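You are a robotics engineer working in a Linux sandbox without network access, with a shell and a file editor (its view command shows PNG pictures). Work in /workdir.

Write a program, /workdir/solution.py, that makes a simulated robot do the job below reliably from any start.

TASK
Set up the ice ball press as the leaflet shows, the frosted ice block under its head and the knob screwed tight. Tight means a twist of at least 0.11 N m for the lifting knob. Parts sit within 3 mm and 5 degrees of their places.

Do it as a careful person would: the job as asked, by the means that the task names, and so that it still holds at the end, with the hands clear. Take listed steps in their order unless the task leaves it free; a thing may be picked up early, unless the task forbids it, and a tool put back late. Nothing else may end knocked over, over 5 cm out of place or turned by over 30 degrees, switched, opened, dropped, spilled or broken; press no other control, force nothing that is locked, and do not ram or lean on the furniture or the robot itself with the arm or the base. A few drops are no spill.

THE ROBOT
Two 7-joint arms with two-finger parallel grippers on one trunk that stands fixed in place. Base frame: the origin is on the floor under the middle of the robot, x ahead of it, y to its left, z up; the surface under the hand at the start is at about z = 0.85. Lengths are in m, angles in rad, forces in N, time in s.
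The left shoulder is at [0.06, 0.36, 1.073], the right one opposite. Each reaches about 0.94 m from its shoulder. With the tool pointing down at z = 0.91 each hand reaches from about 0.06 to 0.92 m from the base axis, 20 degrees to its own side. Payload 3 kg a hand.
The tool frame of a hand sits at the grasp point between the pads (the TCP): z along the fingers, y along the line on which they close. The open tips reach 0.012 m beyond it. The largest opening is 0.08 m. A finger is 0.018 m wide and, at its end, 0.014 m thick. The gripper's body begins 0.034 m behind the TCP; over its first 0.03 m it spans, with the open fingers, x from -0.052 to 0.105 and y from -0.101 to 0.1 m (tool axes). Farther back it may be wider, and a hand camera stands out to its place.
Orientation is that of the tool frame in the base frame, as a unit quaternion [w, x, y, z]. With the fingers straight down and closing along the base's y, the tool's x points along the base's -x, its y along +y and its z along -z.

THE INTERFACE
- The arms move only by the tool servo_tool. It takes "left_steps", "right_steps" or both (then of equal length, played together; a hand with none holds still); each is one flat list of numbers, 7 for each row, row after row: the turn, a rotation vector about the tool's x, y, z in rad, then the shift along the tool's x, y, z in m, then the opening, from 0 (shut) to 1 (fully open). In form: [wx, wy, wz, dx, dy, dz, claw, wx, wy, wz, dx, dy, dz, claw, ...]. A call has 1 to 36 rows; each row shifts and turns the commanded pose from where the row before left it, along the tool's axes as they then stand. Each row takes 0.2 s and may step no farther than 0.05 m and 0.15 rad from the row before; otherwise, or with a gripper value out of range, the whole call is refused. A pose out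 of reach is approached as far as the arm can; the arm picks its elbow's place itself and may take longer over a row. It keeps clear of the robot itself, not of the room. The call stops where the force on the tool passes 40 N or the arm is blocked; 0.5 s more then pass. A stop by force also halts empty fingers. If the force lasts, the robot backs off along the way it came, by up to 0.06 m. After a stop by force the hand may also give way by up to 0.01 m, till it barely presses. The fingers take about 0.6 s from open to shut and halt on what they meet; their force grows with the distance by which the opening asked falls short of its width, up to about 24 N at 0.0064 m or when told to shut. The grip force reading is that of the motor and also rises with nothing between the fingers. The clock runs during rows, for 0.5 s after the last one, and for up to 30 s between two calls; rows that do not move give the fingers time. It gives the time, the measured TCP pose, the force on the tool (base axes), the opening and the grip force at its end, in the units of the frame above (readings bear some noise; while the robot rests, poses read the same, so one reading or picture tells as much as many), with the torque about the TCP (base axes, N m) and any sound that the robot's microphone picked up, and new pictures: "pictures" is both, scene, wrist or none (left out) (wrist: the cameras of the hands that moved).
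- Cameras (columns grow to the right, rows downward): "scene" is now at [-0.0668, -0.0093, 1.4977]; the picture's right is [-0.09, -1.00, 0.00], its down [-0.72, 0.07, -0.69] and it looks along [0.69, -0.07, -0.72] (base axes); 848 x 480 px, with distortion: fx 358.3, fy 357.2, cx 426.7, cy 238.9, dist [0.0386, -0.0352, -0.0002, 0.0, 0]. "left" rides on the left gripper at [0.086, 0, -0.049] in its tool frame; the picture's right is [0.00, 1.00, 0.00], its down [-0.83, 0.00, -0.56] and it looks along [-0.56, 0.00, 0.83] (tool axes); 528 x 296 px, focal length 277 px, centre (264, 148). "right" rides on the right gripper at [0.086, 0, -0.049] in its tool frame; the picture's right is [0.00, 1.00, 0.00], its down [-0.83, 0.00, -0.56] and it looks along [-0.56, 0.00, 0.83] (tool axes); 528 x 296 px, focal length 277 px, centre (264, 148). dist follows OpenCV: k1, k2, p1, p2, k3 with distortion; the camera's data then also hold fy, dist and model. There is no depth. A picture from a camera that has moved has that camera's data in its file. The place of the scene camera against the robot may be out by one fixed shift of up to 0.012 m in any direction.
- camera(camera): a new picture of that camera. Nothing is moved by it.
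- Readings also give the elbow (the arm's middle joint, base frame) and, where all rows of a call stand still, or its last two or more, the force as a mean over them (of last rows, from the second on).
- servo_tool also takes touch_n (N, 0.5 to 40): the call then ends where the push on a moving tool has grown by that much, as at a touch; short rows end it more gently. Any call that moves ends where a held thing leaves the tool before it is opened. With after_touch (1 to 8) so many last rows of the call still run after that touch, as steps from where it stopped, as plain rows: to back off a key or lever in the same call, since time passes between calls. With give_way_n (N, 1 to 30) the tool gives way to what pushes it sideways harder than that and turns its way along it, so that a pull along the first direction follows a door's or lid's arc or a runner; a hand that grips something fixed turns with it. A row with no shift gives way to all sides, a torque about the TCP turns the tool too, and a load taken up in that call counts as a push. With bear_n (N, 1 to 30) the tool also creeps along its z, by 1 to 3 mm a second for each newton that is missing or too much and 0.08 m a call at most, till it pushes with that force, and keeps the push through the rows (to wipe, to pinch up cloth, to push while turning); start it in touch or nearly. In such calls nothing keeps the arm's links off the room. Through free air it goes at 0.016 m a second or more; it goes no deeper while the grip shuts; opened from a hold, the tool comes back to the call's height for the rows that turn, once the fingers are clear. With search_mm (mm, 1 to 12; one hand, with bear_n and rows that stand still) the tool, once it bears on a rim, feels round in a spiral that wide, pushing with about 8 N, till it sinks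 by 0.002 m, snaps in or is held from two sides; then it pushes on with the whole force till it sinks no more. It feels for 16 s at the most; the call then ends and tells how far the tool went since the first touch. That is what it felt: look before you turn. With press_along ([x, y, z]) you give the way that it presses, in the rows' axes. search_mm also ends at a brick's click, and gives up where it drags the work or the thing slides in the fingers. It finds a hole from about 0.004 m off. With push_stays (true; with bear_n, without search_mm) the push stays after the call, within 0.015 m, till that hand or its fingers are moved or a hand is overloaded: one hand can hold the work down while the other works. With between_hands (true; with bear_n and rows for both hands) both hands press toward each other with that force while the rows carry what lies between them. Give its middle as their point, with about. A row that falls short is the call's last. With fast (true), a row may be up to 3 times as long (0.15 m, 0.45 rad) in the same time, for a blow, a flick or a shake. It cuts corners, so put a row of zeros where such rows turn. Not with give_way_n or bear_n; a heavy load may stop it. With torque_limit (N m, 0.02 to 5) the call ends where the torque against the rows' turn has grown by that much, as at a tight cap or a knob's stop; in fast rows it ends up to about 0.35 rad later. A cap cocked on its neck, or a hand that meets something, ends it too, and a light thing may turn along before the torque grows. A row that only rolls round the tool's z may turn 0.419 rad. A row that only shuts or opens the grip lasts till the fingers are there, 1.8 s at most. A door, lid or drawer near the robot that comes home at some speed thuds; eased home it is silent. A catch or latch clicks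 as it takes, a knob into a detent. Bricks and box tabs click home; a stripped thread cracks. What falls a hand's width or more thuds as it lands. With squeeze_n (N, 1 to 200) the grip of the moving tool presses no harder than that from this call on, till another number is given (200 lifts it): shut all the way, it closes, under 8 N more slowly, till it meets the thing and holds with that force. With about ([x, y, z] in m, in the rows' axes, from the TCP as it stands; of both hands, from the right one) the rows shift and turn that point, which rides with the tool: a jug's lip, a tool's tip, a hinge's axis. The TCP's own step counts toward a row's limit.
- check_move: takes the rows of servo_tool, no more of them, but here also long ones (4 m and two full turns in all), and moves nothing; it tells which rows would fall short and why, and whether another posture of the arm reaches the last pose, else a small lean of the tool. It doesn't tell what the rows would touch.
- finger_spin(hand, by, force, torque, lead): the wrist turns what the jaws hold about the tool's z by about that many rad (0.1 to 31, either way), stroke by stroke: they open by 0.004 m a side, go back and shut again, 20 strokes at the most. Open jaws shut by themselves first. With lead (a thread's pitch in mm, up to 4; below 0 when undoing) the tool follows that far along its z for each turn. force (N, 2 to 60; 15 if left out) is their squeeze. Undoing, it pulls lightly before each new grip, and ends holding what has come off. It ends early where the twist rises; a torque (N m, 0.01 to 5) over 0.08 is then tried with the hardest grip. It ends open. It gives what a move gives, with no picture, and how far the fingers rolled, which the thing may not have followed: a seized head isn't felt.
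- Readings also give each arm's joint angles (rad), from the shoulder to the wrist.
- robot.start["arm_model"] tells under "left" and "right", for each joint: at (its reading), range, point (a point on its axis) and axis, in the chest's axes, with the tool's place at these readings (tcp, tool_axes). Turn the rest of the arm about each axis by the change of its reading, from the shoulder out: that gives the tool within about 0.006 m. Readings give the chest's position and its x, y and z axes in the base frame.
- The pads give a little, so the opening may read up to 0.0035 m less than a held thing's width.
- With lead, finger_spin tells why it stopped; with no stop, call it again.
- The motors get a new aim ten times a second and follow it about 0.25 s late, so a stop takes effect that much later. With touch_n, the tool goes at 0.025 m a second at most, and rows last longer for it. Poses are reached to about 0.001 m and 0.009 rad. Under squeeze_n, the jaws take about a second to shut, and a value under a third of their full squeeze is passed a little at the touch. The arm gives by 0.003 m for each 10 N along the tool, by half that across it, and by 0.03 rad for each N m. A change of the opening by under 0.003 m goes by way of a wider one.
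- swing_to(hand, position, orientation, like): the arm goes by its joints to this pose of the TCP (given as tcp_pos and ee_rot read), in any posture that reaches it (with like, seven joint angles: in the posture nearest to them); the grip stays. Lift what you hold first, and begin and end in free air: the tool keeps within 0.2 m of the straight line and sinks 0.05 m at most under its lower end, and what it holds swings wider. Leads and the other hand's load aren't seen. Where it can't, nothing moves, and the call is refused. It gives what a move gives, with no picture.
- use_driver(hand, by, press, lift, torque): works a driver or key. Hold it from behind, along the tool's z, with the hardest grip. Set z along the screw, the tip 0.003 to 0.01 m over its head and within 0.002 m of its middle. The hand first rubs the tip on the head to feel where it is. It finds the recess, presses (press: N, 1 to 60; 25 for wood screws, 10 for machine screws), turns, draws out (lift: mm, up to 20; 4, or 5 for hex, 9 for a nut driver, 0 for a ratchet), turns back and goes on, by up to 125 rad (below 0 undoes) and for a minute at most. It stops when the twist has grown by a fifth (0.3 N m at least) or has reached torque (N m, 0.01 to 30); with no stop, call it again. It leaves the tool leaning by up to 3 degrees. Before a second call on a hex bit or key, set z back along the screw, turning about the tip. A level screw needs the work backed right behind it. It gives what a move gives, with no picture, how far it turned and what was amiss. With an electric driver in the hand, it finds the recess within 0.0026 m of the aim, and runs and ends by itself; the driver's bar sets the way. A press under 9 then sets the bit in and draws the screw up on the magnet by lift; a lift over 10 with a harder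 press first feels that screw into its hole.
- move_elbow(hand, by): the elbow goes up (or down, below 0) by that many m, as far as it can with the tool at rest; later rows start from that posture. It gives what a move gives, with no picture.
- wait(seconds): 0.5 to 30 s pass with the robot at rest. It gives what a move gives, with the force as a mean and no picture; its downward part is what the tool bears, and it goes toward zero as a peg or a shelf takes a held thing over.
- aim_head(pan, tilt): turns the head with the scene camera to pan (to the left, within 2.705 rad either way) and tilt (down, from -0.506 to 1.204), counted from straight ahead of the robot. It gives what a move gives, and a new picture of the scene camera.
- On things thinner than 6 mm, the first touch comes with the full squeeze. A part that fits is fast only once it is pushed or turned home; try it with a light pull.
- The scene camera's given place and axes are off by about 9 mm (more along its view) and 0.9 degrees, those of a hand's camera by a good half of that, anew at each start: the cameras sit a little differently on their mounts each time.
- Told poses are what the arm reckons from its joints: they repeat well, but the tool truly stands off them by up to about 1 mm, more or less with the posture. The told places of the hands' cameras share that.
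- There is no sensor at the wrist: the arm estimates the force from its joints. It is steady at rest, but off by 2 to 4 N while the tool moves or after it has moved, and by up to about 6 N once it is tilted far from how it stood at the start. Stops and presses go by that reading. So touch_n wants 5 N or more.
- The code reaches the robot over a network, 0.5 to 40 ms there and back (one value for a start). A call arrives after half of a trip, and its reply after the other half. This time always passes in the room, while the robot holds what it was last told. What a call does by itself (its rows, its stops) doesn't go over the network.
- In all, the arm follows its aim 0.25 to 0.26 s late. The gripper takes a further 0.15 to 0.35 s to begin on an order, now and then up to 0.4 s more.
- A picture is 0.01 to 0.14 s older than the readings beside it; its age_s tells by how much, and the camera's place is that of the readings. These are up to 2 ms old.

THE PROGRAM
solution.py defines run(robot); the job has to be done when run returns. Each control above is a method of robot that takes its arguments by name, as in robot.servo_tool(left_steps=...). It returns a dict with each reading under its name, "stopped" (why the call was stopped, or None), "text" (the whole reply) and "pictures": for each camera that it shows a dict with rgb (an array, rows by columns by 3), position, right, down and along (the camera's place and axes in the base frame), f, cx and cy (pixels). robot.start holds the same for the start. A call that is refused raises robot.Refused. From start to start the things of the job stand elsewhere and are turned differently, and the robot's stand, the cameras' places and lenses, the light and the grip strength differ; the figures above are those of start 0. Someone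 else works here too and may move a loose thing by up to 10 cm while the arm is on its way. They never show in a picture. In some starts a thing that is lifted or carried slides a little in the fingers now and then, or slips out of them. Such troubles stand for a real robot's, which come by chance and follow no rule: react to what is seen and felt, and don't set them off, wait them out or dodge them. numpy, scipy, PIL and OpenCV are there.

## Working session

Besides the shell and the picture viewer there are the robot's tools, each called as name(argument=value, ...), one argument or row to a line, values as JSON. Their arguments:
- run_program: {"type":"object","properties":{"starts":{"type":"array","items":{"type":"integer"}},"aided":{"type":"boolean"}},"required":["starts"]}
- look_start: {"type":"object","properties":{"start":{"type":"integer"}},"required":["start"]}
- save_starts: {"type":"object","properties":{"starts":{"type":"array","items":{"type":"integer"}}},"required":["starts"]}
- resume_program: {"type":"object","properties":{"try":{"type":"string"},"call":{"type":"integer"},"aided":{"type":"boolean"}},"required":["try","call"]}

Start 0 reads:
time: 0.0
left_tcp_pos: [0.6004, 0.176, 1.1621]
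left_ee_rot: [0.0, 0.0, 1.0, 0.0]
left_ft_force: [0.0, 0.0, 0.0]
left_moment: [0.0, 0.0, 0.0]
left_grip_width: 0.0799
left_finger_force: 0.1
left_joint angles: [0.237, 0.026, 0.093, 1.801, -0.002, 1.314, 0.33]
left_elbow: [0.146, 0.331, 1.387]
right_tcp_pos: [0.5551, -0.2389, 1.1802]
right_ee_rot: [0.0, 0.0, 1.0, 0.0]
right_ft_force: [0.0, 0.0, 0.0]
right_moment: [0.0, 0.0, 0.0]
right_grip_width: 0.0799
right_finger_force: 0.0
right_joint angles: [0.14, -0.168, 0.093, 1.977, 0.016, 1.33, 0.225]
right_elbow: [0.087, -0.349, 1.3981]
chest position: [0.0001, -0.0002, 1.0729]
chest axes: [[1.0, 0.0, 0.0], [0.0, 1.0, 0.0], [0.0, 0.0, 1.0]]
head pan, tilt: [-0.094, 0.803]
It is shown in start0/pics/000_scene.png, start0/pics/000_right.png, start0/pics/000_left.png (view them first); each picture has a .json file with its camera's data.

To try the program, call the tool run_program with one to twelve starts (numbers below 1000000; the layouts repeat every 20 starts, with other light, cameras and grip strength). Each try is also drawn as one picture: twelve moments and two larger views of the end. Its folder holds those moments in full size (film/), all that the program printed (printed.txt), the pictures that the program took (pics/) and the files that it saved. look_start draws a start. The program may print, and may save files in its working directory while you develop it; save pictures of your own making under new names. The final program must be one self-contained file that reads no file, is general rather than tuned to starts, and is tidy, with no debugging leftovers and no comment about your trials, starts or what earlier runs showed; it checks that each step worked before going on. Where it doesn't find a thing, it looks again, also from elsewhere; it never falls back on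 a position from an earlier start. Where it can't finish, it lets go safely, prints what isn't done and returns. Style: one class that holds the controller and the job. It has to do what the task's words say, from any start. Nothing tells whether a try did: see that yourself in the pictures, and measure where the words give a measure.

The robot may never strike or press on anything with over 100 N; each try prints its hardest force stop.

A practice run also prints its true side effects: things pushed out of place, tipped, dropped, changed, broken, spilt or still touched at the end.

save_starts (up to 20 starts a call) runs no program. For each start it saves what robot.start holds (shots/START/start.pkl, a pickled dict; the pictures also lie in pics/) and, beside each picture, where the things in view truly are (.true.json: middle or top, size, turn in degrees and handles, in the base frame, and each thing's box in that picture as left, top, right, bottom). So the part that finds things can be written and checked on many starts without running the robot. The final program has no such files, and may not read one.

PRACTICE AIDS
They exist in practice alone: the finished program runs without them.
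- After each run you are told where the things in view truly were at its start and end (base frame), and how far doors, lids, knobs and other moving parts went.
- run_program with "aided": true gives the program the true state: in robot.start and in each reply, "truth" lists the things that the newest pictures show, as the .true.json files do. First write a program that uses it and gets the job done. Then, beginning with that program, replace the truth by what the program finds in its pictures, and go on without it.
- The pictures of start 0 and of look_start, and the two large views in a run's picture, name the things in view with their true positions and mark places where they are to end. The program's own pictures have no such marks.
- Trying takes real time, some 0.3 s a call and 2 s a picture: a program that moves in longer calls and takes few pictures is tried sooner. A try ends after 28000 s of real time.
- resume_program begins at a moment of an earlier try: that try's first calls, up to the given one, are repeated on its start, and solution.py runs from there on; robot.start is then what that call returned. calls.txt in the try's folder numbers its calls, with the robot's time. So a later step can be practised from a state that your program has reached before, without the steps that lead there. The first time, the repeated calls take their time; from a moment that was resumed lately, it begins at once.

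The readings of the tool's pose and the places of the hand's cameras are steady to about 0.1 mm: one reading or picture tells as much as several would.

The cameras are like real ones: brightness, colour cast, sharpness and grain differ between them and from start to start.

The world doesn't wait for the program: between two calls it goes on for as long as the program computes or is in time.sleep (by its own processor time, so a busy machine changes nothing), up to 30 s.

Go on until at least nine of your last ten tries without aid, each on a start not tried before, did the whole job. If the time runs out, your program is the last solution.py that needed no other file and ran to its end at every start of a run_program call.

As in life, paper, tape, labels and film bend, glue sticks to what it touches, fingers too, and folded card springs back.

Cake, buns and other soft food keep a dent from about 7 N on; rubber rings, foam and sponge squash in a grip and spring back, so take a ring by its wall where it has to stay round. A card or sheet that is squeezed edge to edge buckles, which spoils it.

```bash
cd /workdir; ls -laR . | head -50; cat start0/pics/*.json; nproc; free -g; python3 -c "import cv2, numpy, scipy; print(cv2.__version__, numpy.__version__, scipy.__version__)"
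```

```text
.:
total 16
drwxr-xr-x  4 agent agent 4096 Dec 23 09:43 .
drwxr-xr-x 22 root  root  4096 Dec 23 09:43 ..
drwxr-xr-x  2 agent agent 4096 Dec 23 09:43 pics
drwxr-xr-x  3 agent agent 4096 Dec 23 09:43 start0

./pics:
total 8
drwxr-xr-x 2 agent agent 4096 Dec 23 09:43 .
drwxr-xr-x 4 agent agent 4096 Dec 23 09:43 ..

./start0:
total 12
drwxr-xr-x 3 agent agent 4096 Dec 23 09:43 .
drwxr-xr-x 4 agent agent 4096 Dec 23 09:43 ..
drwxr-xr-x 2 agent agent 4096 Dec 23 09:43 pics

./start0/pics:
total 992
drwxr-xr-x 2 agent agent   4096 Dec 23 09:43 .
drwxr-xr-x 3 agent agent   4096 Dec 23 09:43 ..
-rw-r--r-- 1 agent agent    195 Jan  1  1970 000_left.json
-rw-r--r-- 1 agent agent 200546 Jan  1  1970 000_left.png
-rw-r--r-- 1 agent agent    194 Jan  1  1970 000_right.json
-rw-r--r-- 1 agent agent 281065 Jan  1  1970 000_right.png
-rw-r--r-- 1 agent agent    276 Jan  1  1970 000_scene.json
-rw-r--r-- 1 agent agent 510643 Jan  1  1970 000_scene.png
{"position": [0.5152, 0.1761, 1.2112], "right": [0.0005, 1.0, -0.0008], "down": [0.8269, 0.0001, 0.5624], "along": [0.5624, -0.001, -0.8269], "f": 277.3, "cx": 264.0, "cy": 148.0, "age_s": 0.049}{"position": [0.4685, -0.2396, 1.2292], "right": [-0.0004, 1.0, -0.0], "down": [0.8267, 0.0003, 0.5625], "along": [0.5625, 0.0002, -0.8267], "f": 277.3, "cx": 264.0, "cy": 148.0, "age_s": 0.044}{"position": [-0.0668, -0.0093, 1.4977], "right": [-0.0946, -0.9955, 0.0], "down": [-0.7166, 0.0681, -0.6942], "along": [0.691, -0.0657, -0.7198], "f": 358.3, "cx": 426.7, "cy": 238.9, "fy": 357.2, "dist": [0.0386, -0.0352, -0.0002, 0.0, 0], "model": "radial", "age_s": 0.021}2
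               total        used        free      shared  buff/cache   available
Mem:               3           0           3           0           0           3
Swap:              0           0           0
4.12.0 2.3.5 1.16.1
```

View /workdir/start0/pics/000_scene.png

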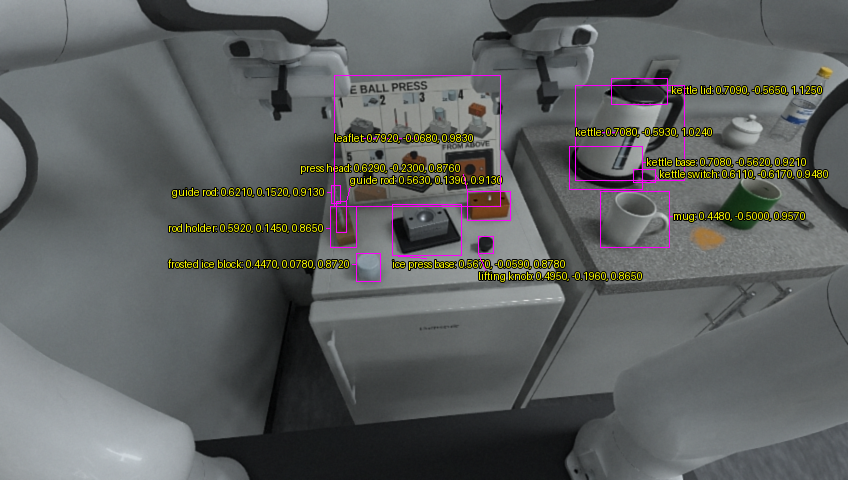

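View /workdir/start0/pics/000_right.png

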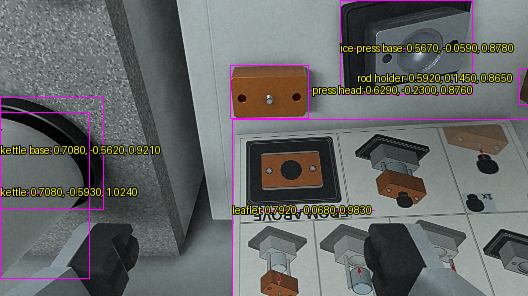

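View /workdir/start0/pics/000_left.png

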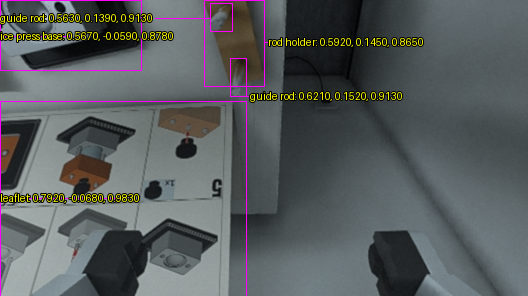

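save_starts(
  starts=[0,1,2,3,4,5,6,7,8,9],
)

```text
shots/0: start.pkl, pics/000_scene.true.json, pics/000_right.true.json, pics/000_left.true.json
shots/1: start.pkl, pics/000_scene.true.json, pics/000_right.true.json, pics/000_left.true.json
shots/2: start.pkl, pics/000_scene.true.json, pics/000_right.true.json, pics/000_left.true.json
shots/3: start.pkl, pics/000_scene.true.json, pics/000_right.true.json, pics/000_left.true.json
shots/4: start.pkl, pics/000_scene.true.json, pics/000_right.true.json, pics/000_left.true.json
shots/5: start.pkl, pics/000_scene.true.json, pics/000_right.true.json, pics/000_left.true.json
shots/6: start.pkl, pics/000_scene.true.json, pics/000_right.true.json, pics/000_left.true.json
shots/7: start.pkl, pics/000_scene.true.json, pics/000_right.true.json, pics/000_left.true.json
shots/8: start.pkl, pics/000_scene.true.json, pics/000_right.true.json, pics/000_left.true.json
shots/9: start.pkl, pics/000_scene.true.json, pics/000_right.true.json, pics/000_left.true.json
```

```bash
cd /workdir; ls -R shots/0; cat shots/0/pics/000_scene.true.json; echo; python3 -c "
import pickle,numpy as np
d=pickle.load(open('shots/0/start.pkl','rb'))
for k,v in d.items():
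    if k=='pictures':
        for c,p in v.items(): print(c,{a:(b.shape if hasattr(b,'shape') else b) for a,b in p.items()})
    else: print(k,':',v)
"
```

```text
shots/0:
pics
start.pkl

shots/0/pics:
000_left.json
000_left.png
000_left.true.json
000_right.json
000_right.png
000_right.true.json
000_scene.json
000_scene.png
000_scene.true.json
{"time_s": 0.0, "things": [{"name": "ice press base", "centre": [0.567, -0.059, 0.878], "size": [0.152, 0.118, 0.056], "yaw": -78.0, "tilt": 0, "foot_top_z": [0.85, 0.906], "box": [392, 204, 461, 255]}, {"name": "guide rod", "centre": [0.563, 0.139, 0.913], "size": [0.01, 0.01, 0.11], "yaw": -77.0, "tilt": 0, "foot_top_z": [0.858, 0.968], "box": [336, 201, 346, 232]}, {"name": "guide rod", "centre": [0.621, 0.152, 0.913], "size": [0.01, 0.01, 0.11], "yaw": -77.0, "tilt": 0, "foot_top_z": [0.858, 0.968], "box": [331, 185, 340, 203]}, {"name": "frosted ice block", "centre": [0.447, 0.078, 0.872], "size": [0.048, 0.048, 0.044], "yaw": -124.0, "tilt": 0, "foot_top_z": [0.85, 0.894], "box": [356, 253, 380, 281]}, {"name": "press head", "centre": [0.629, -0.23, 0.876], "size": [0.098, 0.058, 0.053], "yaw": -89.0, "tilt": 0, "foot_top_z": [0.85, 0.903], "box": [467, 191, 510, 220]}, {"name": "lifting knob", "centre": [0.495, -0.196, 0.865], "size": [0.036, 0.036, 0.03], "yaw": 86.0, "tilt": 0, "foot_top_z": [0.85, 0.88], "box": [478, 236, 493, 253]}, {"name": "rod holder", "centre": [0.592, 0.145, 0.865], "size": [0.044, 0.11, 0.03], "yaw": -77.0, "tilt": 0, "foot_top_z": [0.85, 0.88], "box": [330, 206, 356, 247]}, {"name": "mug", "centre": [0.448, -0.5, 0.957], "size": [0.116, 0.078, 0.095], "yaw": -120.0, "tilt": 0, "foot_top_z": [0.91, 1.005], "handles": [[0.421, -0.546, 0.965]], "box": [600, 191, 669, 247]}, {"name": "kettle lid", "centre":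 [0.709, -0.565, 1.125], "handles": [[0.708, -0.549, 1.148]], "moves": "turns", "axis": [1.0, 0.0, 0.0], "pivot": [0.708, -0.624, 1.125], "now": -0.0, "shut_open": [0.0, 82.0], "box": [611, 78, 667, 104]}, {"name": "leaflet", "centre": [0.792, -0.068, 0.983], "size": [0.42, 0.193, 0.265], "yaw": -86.0, "tilt": 0, "foot_top_z": [0.85, 1.115], "box": [334, 75, 500, 206]}, {"name": "kettle", "centre": [0.708, -0.593, 1.024], "size": [0.219, 0.156, 0.196], "yaw": -90.0, "tilt": 0, "foot_top_z": [0.926, 1.122], "handles": [[0.708, -0.687, 1.039]], "box": [575, 85, 684, 180]}, {"name": "kettle base", "centre": [0.708, -0.562, 0.921], "size": [0.179, 0.179, 0.023], "yaw": -90.0, "tilt": 0, "foot_top_z": [0.91, 0.933], "box": [569, 146, 642, 189]}, {"name": "kettle switch", "centre": [0.611, -0.617, 0.948], "handles": [[0.607, -0.62, 0.952]], "moves": "turns", "axis": [0.5, -0.87, 0.0], "pivot": [0.645, -0.598, 0.948], "now": 0.0, "shut_open": [0.0, 14.0], "box": [633, 169, 655, 182]}]}
stopped : None
text : time: 0.0
left_tcp_pos: [0.6004, 0.176, 1.1621]
left_ee_rot: [0.0, 0.0, 1.0, 0.0]
left_ft_force: [0.0, 0.0, 0.0]
left_moment: [0.0, 0.0, 0.0]
left_grip_width: 0.0799
left_finger_force: 0.1
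left_joint angles: [0.237, 0.026, 0.093, 1.801, -0.002, 1.314, 0.33]
left_elbow: [0.146, 0.331, 1.387]
right_tcp_pos: [0.5551, -0.2389, 1.1802]
right_ee_rot: [0.0, 0.0, 1.0, 0.0]
right_ft_force: [0.0, 0.0, 0.0]
right_moment: [0.0, 0.0, 0.0]
right_grip_width: 0.0799
right_finger_force: 0.0
right_joint angles: [0.14, -0.168, 0.093, 1.977, 0.016, 1.33, 0.225]
right_elbow: [0.087, -0.349, 1.3981]
chest position: [0.0001, -0.0002, 1.0729]
chest axes: [[1.0, 0.0, 0.0], [0.0, 1.0, 0.0], [0.0, 0.0, 1.0]]
head pan, tilt: [-0.094, 0.803]
time : 0.0
left_tcp_pos : [0.6004, 0.176, 1.1621]
left_ee_rot : [0.0, 0.0, 1.0, 0.0]
left_ft_force : [0.0, 0.0, 0.0]
left_moment : [0.0, 0.0, 0.0]
left_grip_width : 0.0799
left_finger_force : 0.1
left_joint angles : [0.237, 0.026, 0.093, 1.801, -0.002, 1.314, 0.33]
left_elbow : [0.146, 0.331, 1.387]
right_tcp_pos : [0.5551, -0.2389, 1.1802]
right_ee_rot : [0.0, 0.0, 1.0, 0.0]
right_ft_force : [0.0, 0.0, 0.0]
right_moment : [0.0, 0.0, 0.0]
right_grip_width : 0.0799
right_finger_force : 0.0
right_joint angles : [0.14, -0.168, 0.093, 1.977, 0.016, 1.33, 0.225]
right_elbow : [0.087, -0.349, 1.3981]
chest position : [0.0001, -0.0002, 1.0729]
chest axes : [[1.0, 0.0, 0.0], [0.0, 1.0, 0.0], [0.0, 0.0, 1.0]]
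head pan, tilt : [-0.094, 0.803]
scene {'position': (3,), 'right': (3,), 'down': (3,), 'along': (3,), 'f': 358.3, 'cx': 426.7, 'cy': 238.9, 'fy': 357.2, 'dist': (5,), 'model': 'radial', 'age_s': 0.021, 'rgb': (480, 848, 3)}
right {'position': (3,), 'right': (3,), 'down': (3,), 'along': (3,), 'f': 277.3, 'cx': 264.0, 'cy': 148.0, 'age_s': 0.044, 'rgb': (296, 528, 3)}
left {'position': (3,), 'right': (3,), 'down': (3,), 'along': (3,), 'f': 277.3, 'cx': 264.0, 'cy': 148.0, 'age_s': 0.049, 'rgb': (296, 528, 3)}
arm_model : {'left': {'at': [0.23667, 0.02566, 0.0925, 1.8017, -0.00227, 1.31406, 0.32917], 'range': [[-2.86234, 2.86234], [-1.72788, 1.72788], [-2.86234, 2.86234], [0.10472, 3.03687], [-2.86234, 2.86234], [-0.57596, 3.12414], [-3.64774, 2.07694]], 'point': [[0.06, 0.36, 0.0], [0.06, 0.36, 0.0], [0.0679, 0.3581, 0.3159], [0.1459, 0.3314, 0.3138], [0.5172, 0.2045, 0.2961], [0.5172, 0.2045, 0.2961], [0.6005, 0.176, 0.1892]], 'axis': [[0.0, 0.0, -1.0], [0.2345, 0.9721, 0.0], [-0.025, 0.006, -0.9997], [0.3233, 0.9463, -0.0024], [-0.9151, 0.3133, 0.2537], [0.3238, 0.9461, -0.0003], [-0.0001, 0.0003, 1.0]], 'slides': [False, False, False, False, False, False, False], 'tcp': [0.6005, 0.176, 0.0892], 'tool_axes': [[-1.0, 0.0005, -0.0001], [0.0005, 1.0, -0.0003], [0.0001, -0.0003, -1.0]]}, 'right': {'at': [0.1391, -0.16773, 0.0925, 1.97763, 0.01623, 1.33029, 0.22585], 'range': [[-2.86234, 2.86234], [-1.72788, 1.72788], [-2.86234, 2.86234], [0.10472, 3.03687], [-2.86234, 2.86234], [-0.57596, 3.12414], [-3.64774, 2.07694]], 'point': [[0.06, -0.36, 0.0], [0.06, -0.36, 0.0], [0.0078, -0.3673, 0.3116], [0.0869, -0.3485, 0.3253], [0.4692, -0.259, 0.3141], [0.4692, -0.259, 0.3141], [0.555, -0.2392, 0.2072]], 'axis': [[0.0, 0.0, 1.0], [-0.1387, 0.9903, 0.0], [-0.1653, -0.0231, 0.986],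 [-0.2284, 0.9735, -0.0154], [0.9465, 0.2183, -0.2376], [-0.2246, 0.9744, 0.0004], [0.0005, 0.0005, -1.0]], 'slides': [False, False, False, False, False, False, False], 'tcp': [0.5551, -0.2391, 0.1072], 'tool_axes': [[-1.0, -0.0007, -0.0005], [-0.0007, 1.0, 0.0005], [0.0005, 0.0005, -1.0]]}}
```

save_starts(
  starts=[10,11,12,13,14,15,16,17,18,19],
)

```text
shots/10: start.pkl, pics/000_scene.true.json, pics/000_right.true.json, pics/000_left.true.json
shots/11: start.pkl, pics/000_scene.true.json, pics/000_right.true.json, pics/000_left.true.json
shots/12: start.pkl, pics/000_scene.true.json, pics/000_right.true.json, pics/000_left.true.json
shots/13: start.pkl, pics/000_scene.true.json, pics/000_right.true.json, pics/000_left.true.json
shots/14: start.pkl, pics/000_scene.true.json, pics/000_right.true.json, pics/000_left.true.json
shots/15: start.pkl, pics/000_scene.true.json, pics/000_right.true.json, pics/000_left.true.json
shots/16: start.pkl, pics/000_scene.true.json, pics/000_right.true.json, pics/000_left.true.json
shots/17: start.pkl, pics/000_scene.true.json, pics/000_right.true.json, pics/000_left.true.json
shots/18: start.pkl, pics/000_scene.true.json, pics/000_right.true.json, pics/000_left.true.json
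shots/19: start.pkl, pics/000_scene.true.json, pics/000_right.true.json, pics/000_left.true.json
```

```bash
cd /workdir; python3 -c "
import json,pickle,numpy as np
from PIL import Image
for s in range(20):
    d=pickle.load(open(f'shots/{s}/start.pkl','rb'))
    T={}
    for c in ['scene','left','right']:
        for t in json.load(open(f'shots/{s}/pics/000_{c}.true.json'))['things']:
            T[(t['name'],tuple(t['centre']))]=t
    print('---',s,d['left_tcp_pos'],d['right_tcp_pos'],d['head pan, tilt'],d['chest position'], d['pictures']['scene']['position'],d['pictures']['scene']['f'])
    for t in T.values():
        if 'kettle' in t['name']: continue
        print('  ',t['name'],t['centre'],t.get('size'),t.get('yaw'),t.get('tilt'),t.get('foot_top_z'))
"
```

```text
--- 0 [0.6004, 0.176, 1.1621] [0.5551, -0.2389, 1.1802] [-0.094, 0.803] [0.0001, -0.0002, 1.0729] [-0.0668 -0.0093  1.4977] 358.3
   ice press base [0.567, -0.059, 0.878] [0.152, 0.118, 0.056] -78.0 0 [0.85, 0.906]
   guide rod [0.563, 0.139, 0.913] [0.01, 0.01, 0.11] -77.0 0 [0.858, 0.968]
   guide rod [0.621, 0.152, 0.913] [0.01, 0.01, 0.11] -77.0 0 [0.858, 0.968]
   frosted ice block [0.447, 0.078, 0.872] [0.048, 0.048, 0.044] -124.0 0 [0.85, 0.894]
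   press head [0.629, -0.23, 0.876] [0.098, 0.058, 0.053] -89.0 0 [0.85, 0.903]
   lifting knob [0.495, -0.196, 0.865] [0.036, 0.036, 0.03] 86.0 0 [0.85, 0.88]
   rod holder [0.592, 0.145, 0.865] [0.044, 0.11, 0.03] -77.0 0 [0.85, 0.88]
   mug [0.448, -0.5, 0.957] [0.116, 0.078, 0.095] -120.0 0 [0.91, 1.005]
   leaflet [0.792, -0.068, 0.983] [0.42, 0.193, 0.265] -86.0 0 [0.85, 1.115]
--- 1 [0.5847, 0.2931, 1.1954] [0.498, -0.189, 1.1444] [0.012, 0.768] [0.0, -0.0001, 1.073] [-6.4100e-02  1.2000e-03  1.5012e+00] 360.9
   ice press base [0.602, 0.11, 0.878] [0.152, 0.118, 0.056] 1.0 0 [0.85, 0.906]
   guide rod [0.527, 0.243, 0.913] [0.01, 0.01, 0.11] -87.0 0 [0.858, 0.968]
   guide rod [0.587, 0.247, 0.913] [0.01, 0.01, 0.11] -87.0 0 [0.858, 0.968]
   frosted ice block [0.62, -0.052, 0.872] [0.048, 0.048, 0.044] 125.0 0 [0.85, 0.894]
   press head [0.616, -0.181, 0.876] [0.098, 0.058, 0.053] -31.0 0 [0.85, 0.903]
   lifting knob [0.503, -0.03, 0.865] [0.036, 0.036, 0.03] 33.0 0 [0.85, 0.88]
   mug [0.498, -0.4, 0.957] [0.116, 0.078, 0.095] -120.0 0 [0.91, 1.005]
   rod holder [0.557, 0.245, 0.865] [0.044, 0.11, 0.03] -87.0 0 [0.85, 0.88]
--- 2 [0.5462, 0.27, 1.1156] [0.6652, -0.1799, 1.1584] [0.051, 0.822] [-0.0001, -0.0, 1.0728] [-0.0677  0.0048  1.4958] 374.6
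   ice press base [0.571, 0.09, 0.878] [0.152, 0.118, 0.056] 29.0 0 [0.85, 0.906]
   guide rod [0.54, 0.243, 0.913] [0.01, 0.01, 0.11] -99.0 0 [0.858, 0.968]
   guide rod [0.6, 0.233, 0.913] [0.01, 0.01, 0.11] -99.0 0 [0.858, 0.968]
   frosted ice block [0.416, 0.144, 0.872] [0.048, 0.048, 0.044] -65.0 0 [0.85, 0.894]
   press head [0.575, -0.081, 0.876] [0.098, 0.058, 0.053] -103.0 0 [0.85, 0.903]
   lifting knob [0.46, -0.118, 0.865] [0.036, 0.036, 0.03] -74.0 0 [0.85, 0.88]
   rod holder [0.57, 0.238, 0.865] [0.044, 0.11, 0.03] -99.0 0 [0.85, 0.88]
   leaflet [0.792, -0.012, 0.983] [0.42, 0.193, 0.265] -90.0 0 [0.85, 1.115]
   mug [0.448, -0.4, 0.957] [0.116, 0.078, 0.095] -120.0 0 [0.91, 1.005]
--- 3 [0.5549, 0.377, 1.1436] [0.6175, -0.0429, 1.1684] [0.113, 0.878] [0.0001, 0.0002, 1.0732] [-0.072   0.0104  1.4907] 370.5
   ice press base [0.51, 0.069, 0.878] [0.152, 0.118, 0.056] -121.0 0 [0.85, 0.906]
   guide rod [0.422, 0.272, 0.913] [0.01, 0.01, 0.11] -87.0 0 [0.858, 0.968]
   guide rod [0.482, 0.275, 0.913] [0.01, 0.01, 0.11] -87.0 0 [0.858, 0.968]
   frosted ice block [0.491, -0.116, 0.872] [0.048, 0.048, 0.044] 16.0 0 [0.85, 0.894]
   press head [0.343, 0.023, 0.876] [0.098, 0.058, 0.053] 61.0 4 [0.846, 0.906]
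   lifting knob [0.547, 0.236, 0.865] [0.036, 0.036, 0.03] -102.0 0 [0.85, 0.88]
   leaflet [0.731, 0.049, 0.983] [0.42, 0.193, 0.265] -86.0 0 [0.85, 1.115]
   rod holder [0.452, 0.273, 0.865] [0.044, 0.11, 0.03] -87.0 0 [0.85, 0.88]
   mug [0.398, -0.35, 0.957] [0.116, 0.078, 0.095] -120.0 0 [0.91, 1.005]
--- 4 [0.5114, 0.1863, 1.1008] [0.5078, -0.2798, 1.1945] [0.056, 0.845] [0.0002, 0.0, 1.0729] [-0.0692  0.0053  1.4939] 355.0
   ice press base [0.55, -0.07, 0.878] [0.152, 0.118, 0.056] -90.0 0 [0.85, 0.906]
   guide rod [0.53, 0.137, 0.913] [0.01, 0.01, 0.11] -72.0 0 [0.858, 0.968]
   guide rod [0.587, 0.155, 0.913] [0.01, 0.01, 0.11] -72.0 0 [0.858, 0.968]
   frosted ice block [0.538, 0.046, 0.872] [0.048, 0.048, 0.044] -92.0 0 [0.85, 0.894]
   press head [0.421, -0.09, 0.876] [0.098, 0.058, 0.053] 27.0 0 [0.85, 0.903]
   lifting knob [0.456, 0.072, 0.865] [0.036, 0.036, 0.03] 15.0 0 [0.85, 0.88]
   rod holder [0.559, 0.146, 0.865] [0.044, 0.11, 0.03] -72.0 0 [0.85, 0.88]
   mug [0.448, -0.5, 0.957] [0.116, 0.078, 0.095] -120.0 0 [0.91, 1.005]
   leaflet [0.799, -0.07, 0.983] [0.42, 0.193, 0.265] -90.0 0 [0.85, 1.115]
--- 5 [0.6249, 0.2196, 1.1446] [0.5791, -0.2871, 1.1861] [-0.127, 0.841] [-0.0001, 0.0001, 1.073] [-0.0695 -0.012   1.4942] 363.9
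   ice press base [0.464, 0.013, 0.878] [0.152, 0.118, 0.056] 90.0 0 [0.85, 0.906]
   guide rod [0.482, 0.162, 0.913] [0.01, 0.01, 0.11] -59.0 0 [0.858, 0.968]
   guide rod [0.533, 0.193, 0.913] [0.01, 0.01, 0.11] -59.0 0 [0.858, 0.968]
   frosted ice block [0.606, -0.077, 0.872] [0.048, 0.048, 0.044] -178.0 0 [0.85, 0.894]
   press head [0.559, -0.199, 0.876] [0.098, 0.058, 0.053] -122.0 0 [0.85, 0.903]
   lifting knob [0.45, -0.196, 0.865] [0.036, 0.036, 0.03] 138.0 0 [0.85, 0.88]
   rod holder [0.507, 0.177, 0.865] [0.044, 0.11, 0.03] -59.0 0 [0.85, 0.88]
   mug [0.448, -0.45, 0.957] [0.116, 0.078, 0.095] -120.0 0 [0.91, 1.005]
   leaflet [0.778, 0.016, 0.983] [0.42, 0.193, 0.265] -83.0 0 [0.85, 1.115]
--- 6 [0.6079, 0.1628, 1.1239] [0.5455, -0.3037, 1.1117] [-0.122, 0.794] [-0.0, -0.0001, 1.0729] [-0.0664 -0.012   1.4986] 360.4
   ice press base [0.518, -0.084, 0.878] [0.152, 0.118, 0.056] -22.0 0 [0.85, 0.906]
   guide rod [0.596, 0.158, 0.913] [0.01, 0.01, 0.11] -87.0 0 [0.858, 0.968]
   guide rod [0.656, 0.162, 0.913] [0.01, 0.01, 0.11] -87.0 0 [0.858, 0.968]
   frosted ice block [0.462, 0.12, 0.872] [0.048, 0.048, 0.044] -97.0 0 [0.85, 0.894]
   press head [0.535, -0.265, 0.876] [0.098, 0.058, 0.053] 152.0 0 [0.85, 0.903]
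   lifting knob [0.569, 0.057, 0.865] [0.036, 0.036, 0.03] -119.0 0 [0.85, 0.88]
   rod holder [0.626, 0.16, 0.865] [0.044, 0.11, 0.03] -87.0 0 [0.85, 0.88]
   mug [0.448, -0.5, 0.957] [0.116, 0.078, 0.095] -120.0 0 [0.91, 1.005]
   leaflet [0.768, -0.104, 0.983] [0.42, 0.193, 0.265] -85.0 0 [0.85, 1.115]
--- 7 [0.4779, 0.2184, 1.1245] [0.5056, -0.102, 1.1397] [-0.028, 0.873] [0.0002, 0.0001, 1.073] [-0.0712 -0.0026  1.4911] 399.7
   ice press base [0.514, 0.076, 0.878] [0.152, 0.118, 0.056] 148.0 0 [0.85, 0.906]
   guide rod [0.478, 0.245, 0.913] [0.01, 0.01, 0.11] -96.0 0 [0.858, 0.968]
   guide rod [0.538, 0.239, 0.913] [0.01, 0.01, 0.11] -96.0 0 [0.858, 0.968]
   frosted ice block [0.402, 0.224, 0.872] [0.048, 0.048, 0.044] 168.0 0 [0.85, 0.894]
   press head [0.511, -0.16, 0.876] [0.098, 0.058, 0.053] -118.0 0 [0.85, 0.903]
   lifting knob [0.582, -0.06, 0.865] [0.036, 0.036, 0.03] 142.0 0 [0.85, 0.88]
   rod holder [0.508, 0.242, 0.865] [0.044, 0.11, 0.03] -96.0 0 [0.85, 0.88]
   leaflet [0.749, 0.03, 0.983] [0.42, 0.193, 0.265] -90.0 0 [0.85, 1.115]
   mug [0.398, -0.4, 0.957] [0.116, 0.078, 0.095] -120.0 0 [0.91, 1.005]
--- 8 [0.481, 0.2221, 1.1858] [0.659, -0.1268, 1.1616] [0.147, 0.852] [0.0001, -0.0, 1.0732] [-0.0707  0.0137  1.493 ] 377.9
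   ice press base [0.567, 0.003, 0.878] [0.152, 0.118, 0.056] -177.0 0 [0.85, 0.906]
   guide rod [0.466, 0.221, 0.913] [0.01, 0.01, 0.11] -92.0 0 [0.858, 0.968]
   guide rod [0.526, 0.219, 0.913] [0.01, 0.01, 0.11] -92.0 0 [0.858, 0.968]
   frosted ice block [0.494, 0.143, 0.872] [0.048, 0.048, 0.044] -50.0 0 [0.85, 0.894]
   press head [0.409, 0.007, 0.876] [0.098, 0.058, 0.053] 127.0 0 [0.85, 0.903]
   lifting knob [0.511, -0.109, 0.865] [0.036, 0.036, 0.03] 26.0 0 [0.85, 0.88]
   rod holder [0.496, 0.22, 0.865] [0.044, 0.11, 0.03] -92.0 0 [0.85, 0.88]
   leaflet [0.796, 0.061, 0.983] [0.42, 0.193, 0.265] -90.0 0 [0.85, 1.115]
   mug [0.448, -0.35, 0.957] [0.116, 0.078, 0.095] -120.0 0 [0.91, 1.005]
--- 9 [0.5755, 0.3805, 1.2075] [0.6215, -0.2296, 1.1446] [0.098, 0.853] [0.0001, 0.0001, 1.0731] [-0.0702  0.0093  1.4928] 408.2
   ice press base [0.516, 0.06, 0.878] [0.152, 0.118, 0.056] 83.0 0 [0.85, 0.906]
   guide rod [0.437, 0.225, 0.913] [0.01, 0.01, 0.11] -75.0 0 [0.858, 0.968]
   guide rod [0.495, 0.241, 0.913] [0.01, 0.01, 0.11] -75.0 0 [0.858, 0.968]
   frosted ice block [0.398, 0.046, 0.872] [0.048, 0.048, 0.044] -107.0 0 [0.85, 0.894]
   press head [0.507, -0.116, 0.876] [0.098, 0.058, 0.053] -57.0 0 [0.85, 0.903]
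   lifting knob [0.404, -0.066, 0.865] [0.036, 0.036, 0.03] 169.0 0 [0.85, 0.88]
   mug [0.398, -0.4, 0.957] [0.116, 0.078, 0.095] -120.0 0 [0.91, 1.005]
   leaflet [0.715, 0.027, 0.983] [0.42, 0.193, 0.265] -91.0 0 [0.85, 1.115]
   rod holder [0.466, 0.233, 0.865] [0.044, 0.11, 0.03] -75.0 0 [0.85, 0.88]
--- 10 [0.4375, 0.3137, 1.1815] [0.6315, -0.1197, 1.16] [0.115, 0.733] [0.0, -0.0003, 1.0728] [-0.0626  0.0118  1.5049] 383.8
   ice press base [0.65, 0.071, 0.878] [0.152, 0.118, 0.056] -6.0 0 [0.85, 0.906]
   guide rod [0.58, 0.294, 0.913] [0.01, 0.01, 0.11] -94.0 0 [0.858, 0.968]
   guide rod [0.64, 0.29, 0.913] [0.01, 0.01, 0.11] -94.0 0 [0.858, 0.968]
   frosted ice block [0.592, -0.134, 0.872] [0.048, 0.048, 0.044] 75.0 0 [0.85, 0.894]
   press head [0.71, -0.093, 0.876] [0.098, 0.058, 0.053] 0.0 0 [0.85, 0.903]
   lifting knob [0.581, -0.048, 0.865] [0.036, 0.036, 0.03] 75.0 0 [0.85, 0.88]
   mug [0.548, -0.35, 0.957] [0.116, 0.078, 0.095] -120.0 0 [0.91, 1.005]
   rod holder [0.61, 0.292, 0.865] [0.044, 0.11, 0.03] -94.0 0 [0.85, 0.88]
   leaflet [0.891, 0.059, 0.983] [0.42, 0.193, 0.265] -86.0 0 [0.85, 1.115]
--- 11 [0.6485, 0.1924, 1.2036] [0.5986, -0.2506, 1.1469] [-0.063, 0.826] [-0.0001, 0.0, 1.0728] [-0.068  -0.0061  1.4955] 403.4
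   ice press base [0.488, -0.034, 0.878] [0.152, 0.118, 0.056] -77.0 0 [0.85, 0.906]
   guide rod [0.526, 0.152, 0.913] [0.01, 0.01, 0.11] -83.0 0 [0.858, 0.968]
   guide rod [0.586, 0.159, 0.913] [0.01, 0.01, 0.11] -83.0 0 [0.858, 0.968]
   frosted ice block [0.409, 0.134, 0.872] [0.048, 0.048, 0.044] -153.0 0 [0.85, 0.894]
   press head [0.547, -0.241, 0.876] [0.098, 0.058, 0.053] -147.0 0 [0.85, 0.903]
   lifting knob [0.424, -0.208, 0.865] [0.036, 0.036, 0.03] 127.0 0 [0.85, 0.88]
   leaflet [0.731, -0.104, 0.983] [0.42, 0.193, 0.265] -87.0 0 [0.85, 1.115]
   rod holder [0.556, 0.156, 0.865] [0.044, 0.11, 0.03] -83.0 0 [0.85, 0.88]
   mug [0.398, -0.5, 0.957] [0.116, 0.078, 0.095] -120.0 0 [0.91, 1.005]
--- 12 [0.4851, 0.2351, 1.1031] [0.6408, -0.273, 1.1879] [0.101, 0.791] [0.0, -0.0, 1.0731] [-0.066   0.0099  1.4991] 370.0
   ice press base [0.581, 0.027, 0.878] [0.152, 0.118, 0.056] -137.0 0 [0.85, 0.906]
   guide rod [0.557, 0.199, 0.913] [0.01, 0.01, 0.11] -101.0 0 [0.858, 0.968]
   guide rod [0.616, 0.187, 0.913] [0.01, 0.01, 0.11] -101.0 0 [0.858, 0.968]
   frosted ice block [0.423, 0.182, 0.872] [0.048, 0.048, 0.044] 169.0 0 [0.85, 0.894]
   press head [0.609, -0.185, 0.876] [0.098, 0.058, 0.053] 41.0 0 [0.85, 0.903]
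   lifting knob [0.485, -0.223, 0.865] [0.036, 0.036, 0.03] -179.0 0 [0.85, 0.88]
   rod holder [0.587, 0.193, 0.865] [0.044, 0.11, 0.03] -101.0 0 [0.85, 0.88]
   mug [0.448, -0.45, 0.957] [0.116, 0.078, 0.095] -120.0 0 [0.91, 1.005]
   leaflet [0.799, -0.02, 0.983] [0.42, 0.193, 0.265] -90.0 0 [0.85, 1.115]
--- 13 [0.6141, 0.3107, 1.1257] [0.6237, -0.2362, 1.1749] [0.117, 0.836] [-0.0001, 0.0, 1.0731] [-0.0692  0.011   1.4945] 404.6
   ice press base [0.46, 0.016, 0.878] [0.152, 0.118, 0.056] 177.0 0 [0.85, 0.906]
   guide rod [0.482, 0.142, 0.913] [0.01, 0.01, 0.11] -74.0 0 [0.858, 0.968]
   guide rod [0.54, 0.158, 0.913] [0.01, 0.01, 0.11] -74.0 0 [0.858, 0.968]
   frosted ice block [0.423, 0.238, 0.872] [0.048, 0.048, 0.044] 57.0 0 [0.85, 0.894]
   press head [0.56, -0.123, 0.876] [0.098, 0.058, 0.053] -96.0 0 [0.85, 0.903]
   lifting knob [0.451, -0.115, 0.865] [0.036, 0.036, 0.03] 93.0 0 [0.85, 0.88]
   leaflet [0.723, 0.076, 0.983] [0.42, 0.193, 0.265] -88.0 0 [0.85, 1.115]
   rod holder [0.511, 0.15, 0.865] [0.044, 0.11, 0.03] -74.0 0 [0.85, 0.88]
   mug [0.398, -0.4, 0.957] [0.116, 0.078, 0.095] -120.0 0 [0.91, 1.005]
--- 14 [0.5027, 0.2242, 1.1067] [0.6252, -0.2955, 1.1418] [0.044, 0.853] [-0.0003, 0.0001, 1.0729] [-0.0698  0.0042  1.493 ] 383.7
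   ice press base [0.457, -0.065, 0.878] [0.152, 0.118, 0.056] 176.0 0 [0.85, 0.906]
   guide rod [0.479, 0.2, 0.913] [0.01, 0.01, 0.11] -100.0 0 [0.858, 0.968]
   guide rod [0.538, 0.189, 0.913] [0.01, 0.01, 0.11] -100.0 0 [0.858, 0.968]
   frosted ice block [0.518, 0.095, 0.872] [0.048, 0.048, 0.044] -104.0 0 [0.85, 0.894]
   press head [0.416, -0.205, 0.876] [0.098, 0.058, 0.053] 103.0 0 [0.85, 0.903]
   lifting knob [0.594, -0.044, 0.865] [0.036, 0.036, 0.03] 96.0 0 [0.85, 0.88]
   rod holder [0.508, 0.194, 0.865] [0.044, 0.11, 0.03] -100.0 0 [0.85, 0.88]
   mug [0.398, -0.45, 0.957] [0.116, 0.078, 0.095] -120.0 0 [0.91, 1.005]
   leaflet [0.749, -0.02, 0.983] [0.42, 0.193, 0.265] -90.0 0 [0.85, 1.115]
--- 15 [0.6375, 0.2789, 1.1057] [0.5911, -0.2233, 1.2112] [0.019, 0.869] [-0.0001, 0.0001, 1.0729] [-0.0708  0.0018  1.4915] 366.4
   ice press base [0.526, -0.053, 0.878] [0.152, 0.118, 0.056] -65.0 0 [0.85, 0.906]
   guide rod [0.487, 0.161, 0.913] [0.01, 0.01, 0.11] -60.0 0 [0.858, 0.968]
   guide rod [0.539, 0.19, 0.913] [0.01, 0.01, 0.11] -60.0 0 [0.858, 0.968]
   frosted ice block [0.395, -0.037, 0.872] [0.048, 0.048, 0.044] 72.0 0 [0.85, 0.894]
   press head [0.347, 0.078, 0.876] [0.098, 0.058, 0.053] -172.0 4 [0.846, 0.906]
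   lifting knob [0.406, -0.201, 0.865] [0.036, 0.036, 0.03] 138.0 0 [0.85, 0.88]
   rod holder [0.513, 0.175, 0.865] [0.044, 0.11, 0.03] -60.0 0 [0.85, 0.88]
   leaflet [0.73, 0.023, 0.983] [0.42, 0.193, 0.265] -92.0 0 [0.85, 1.115]
   mug [0.398, -0.4, 0.957] [0.116, 0.078, 0.095] -120.0 0 [0.91, 1.005]
--- 16 [0.4784, 0.2172, 1.2032] [0.5745, -0.3024, 1.1286] [0.03, 0.759] [-0.0001, 0.0001, 1.0731] [-0.0636  0.003   1.5021] 363.7
   ice press base [0.635, -0.003, 0.878] [0.152, 0.118, 0.056] -12.0 0 [0.85, 0.906]
   guide rod [0.645, 0.127, 0.913] [0.01, 0.01, 0.11] -98.0 0 [0.858, 0.968]
   guide rod [0.705, 0.118, 0.913] [0.01, 0.01, 0.11] -98.0 0 [0.858, 0.968]
   frosted ice block [0.54, 0.126, 0.872] [0.048, 0.048, 0.044] 72.0 0 [0.85, 0.894]
   press head [0.542, -0.172, 0.876] [0.098, 0.058, 0.053] 40.0 0 [0.85, 0.903]
   lifting knob [0.503, -0.079, 0.865] [0.036, 0.036, 0.03] 23.0 0 [0.85, 0.88]
   mug [0.498, -0.5, 0.957] [0.116, 0.078, 0.095] -120.0 0 [0.91, 1.005]
   rod holder [0.675, 0.122, 0.865] [0.044, 0.11, 0.03] -98.0 0 [0.85, 0.88]
   leaflet [0.849, -0.07, 0.983] [0.42, 0.193, 0.265] -90.0 0 [0.85, 1.115]
--- 17 [0.5566, 0.2991, 1.1026] [0.6497, -0.2007, 1.137] [0.169, 0.836] [0.0, -0.0, 1.0729] [-0.0698  0.0161  1.4946] 379.1
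   ice press base [0.5, 0.074, 0.878] [0.152, 0.118, 0.056] -21.0 0 [0.85, 0.906]
   guide rod [0.504, 0.293, 0.913] [0.01, 0.01, 0.11] -90.0 0 [0.858, 0.968]
   guide rod [0.564, 0.293, 0.913] [0.01, 0.01, 0.11] -90.0 0 [0.858, 0.968]
   frosted ice block [0.415, 0.215, 0.872] [0.048, 0.048, 0.044] -171.0 0 [0.85, 0.894]
   press head [0.535, -0.093, 0.876] [0.098, 0.058, 0.053] -124.0 0 [0.85, 0.903]
   lifting knob [0.387, -0.067, 0.865] [0.036, 0.036, 0.03] 3.0 0 [0.85, 0.88]
   rod holder [0.534, 0.293, 0.865] [0.044, 0.11, 0.03] -90.0 0 [0.85, 0.88]
   leaflet [0.722, 0.112, 0.983] [0.42, 0.193, 0.265] -91.0 0 [0.85, 1.115]
   mug [0.398, -0.35, 0.957] [0.116, 0.078, 0.095] -120.0 0 [0.91, 1.005]
--- 18 [0.6525, 0.2371, 1.1655] [0.5457, -0.3374, 1.1763] [-0.115, 0.801] [-0.0001, -0.0002, 1.073] [-0.0668 -0.0111  1.498 ] 406.4
   ice press base [0.467, -0.072, 0.878] [0.152, 0.118, 0.056] -170.0 0 [0.85, 0.906]
   guide rod [0.582, 0.103, 0.913] [0.01, 0.01, 0.11] -97.0 0 [0.858, 0.968]
   guide rod [0.642, 0.096, 0.913] [0.01, 0.01, 0.11] -97.0 0 [0.858, 0.968]
   frosted ice block [0.479, 0.05, 0.872] [0.048, 0.048, 0.044] -153.0 0 [0.85, 0.894]
   press head [0.515, -0.23, 0.876] [0.098, 0.058, 0.053] 117.0 0 [0.85, 0.903]
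   lifting knob [0.609, -0.073, 0.865] [0.036, 0.036, 0.03] -88.0 0 [0.85, 0.88]
   mug [0.448, -0.5, 0.957] [0.116, 0.078, 0.095] -120.0 0 [0.91, 1.005]
   rod holder [0.612, 0.1, 0.865] [0.044, 0.11, 0.03] -97.0 0 [0.85, 0.88]
   leaflet [0.801, -0.06, 0.983] [0.42, 0.193, 0.265] -90.0 0 [0.85, 1.115]
--- 19 [0.4847, 0.4707, 1.1417] [0.6109, -0.1024, 1.1333] [0.19, 0.859] [-0.0001, 0.0001, 1.073] [-0.0717  0.0177  1.4925] 354.4
   ice press base [0.45, 0.155, 0.878] [0.152, 0.118, 0.056] 13.0 0 [0.85, 0.906]
   guide rod [0.469, 0.276, 0.913] [0.01, 0.01, 0.11] -70.0 0 [0.858, 0.968]
   guide rod [0.525, 0.297, 0.913] [0.01, 0.01, 0.11] -70.0 0 [0.858, 0.968]
   frosted ice block [0.625, 0.1, 0.872] [0.048, 0.048, 0.044] -79.0 0 [0.85, 0.894]
   press head [0.393, -0.074, 0.876] [0.098, 0.058, 0.053] 169.0 4 [0.846, 0.906]
   lifting knob [0.544, -0.101, 0.865] [0.036, 0.036, 0.03] -143.0 0 [0.85, 0.88]
   leaflet [0.793, 0.086, 0.983] [0.42, 0.193, 0.265] -89.0 0 [0.85, 1.115]
   rod holder [0.497, 0.287, 0.865] [0.044, 0.11, 0.03] -70.0 0 [0.85, 0.88]
   mug [0.448, -0.35, 0.957] [0.116, 0.078, 0.095] -120.0 0 [0.91, 1.005]
```

```bash
cd /workdir; mkdir -p v; python3 -c "
from PIL import Image
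im=Image.open('shots/0/pics/000_scene.png').crop((300,60,560,310)).resize((1300,1250),Image.LANCZOS); im.save('v/a.png')
W=Image.new('RGB',(4*424,5*300))
for s in range(20):
    W.paste(Image.open(f'shots/{s}/pics/000_scene.png').crop((212,40,636,340)),((s%4)*424,(s//4)*300))
W.save('v/b.png')
"
```

```text
(no output)
```

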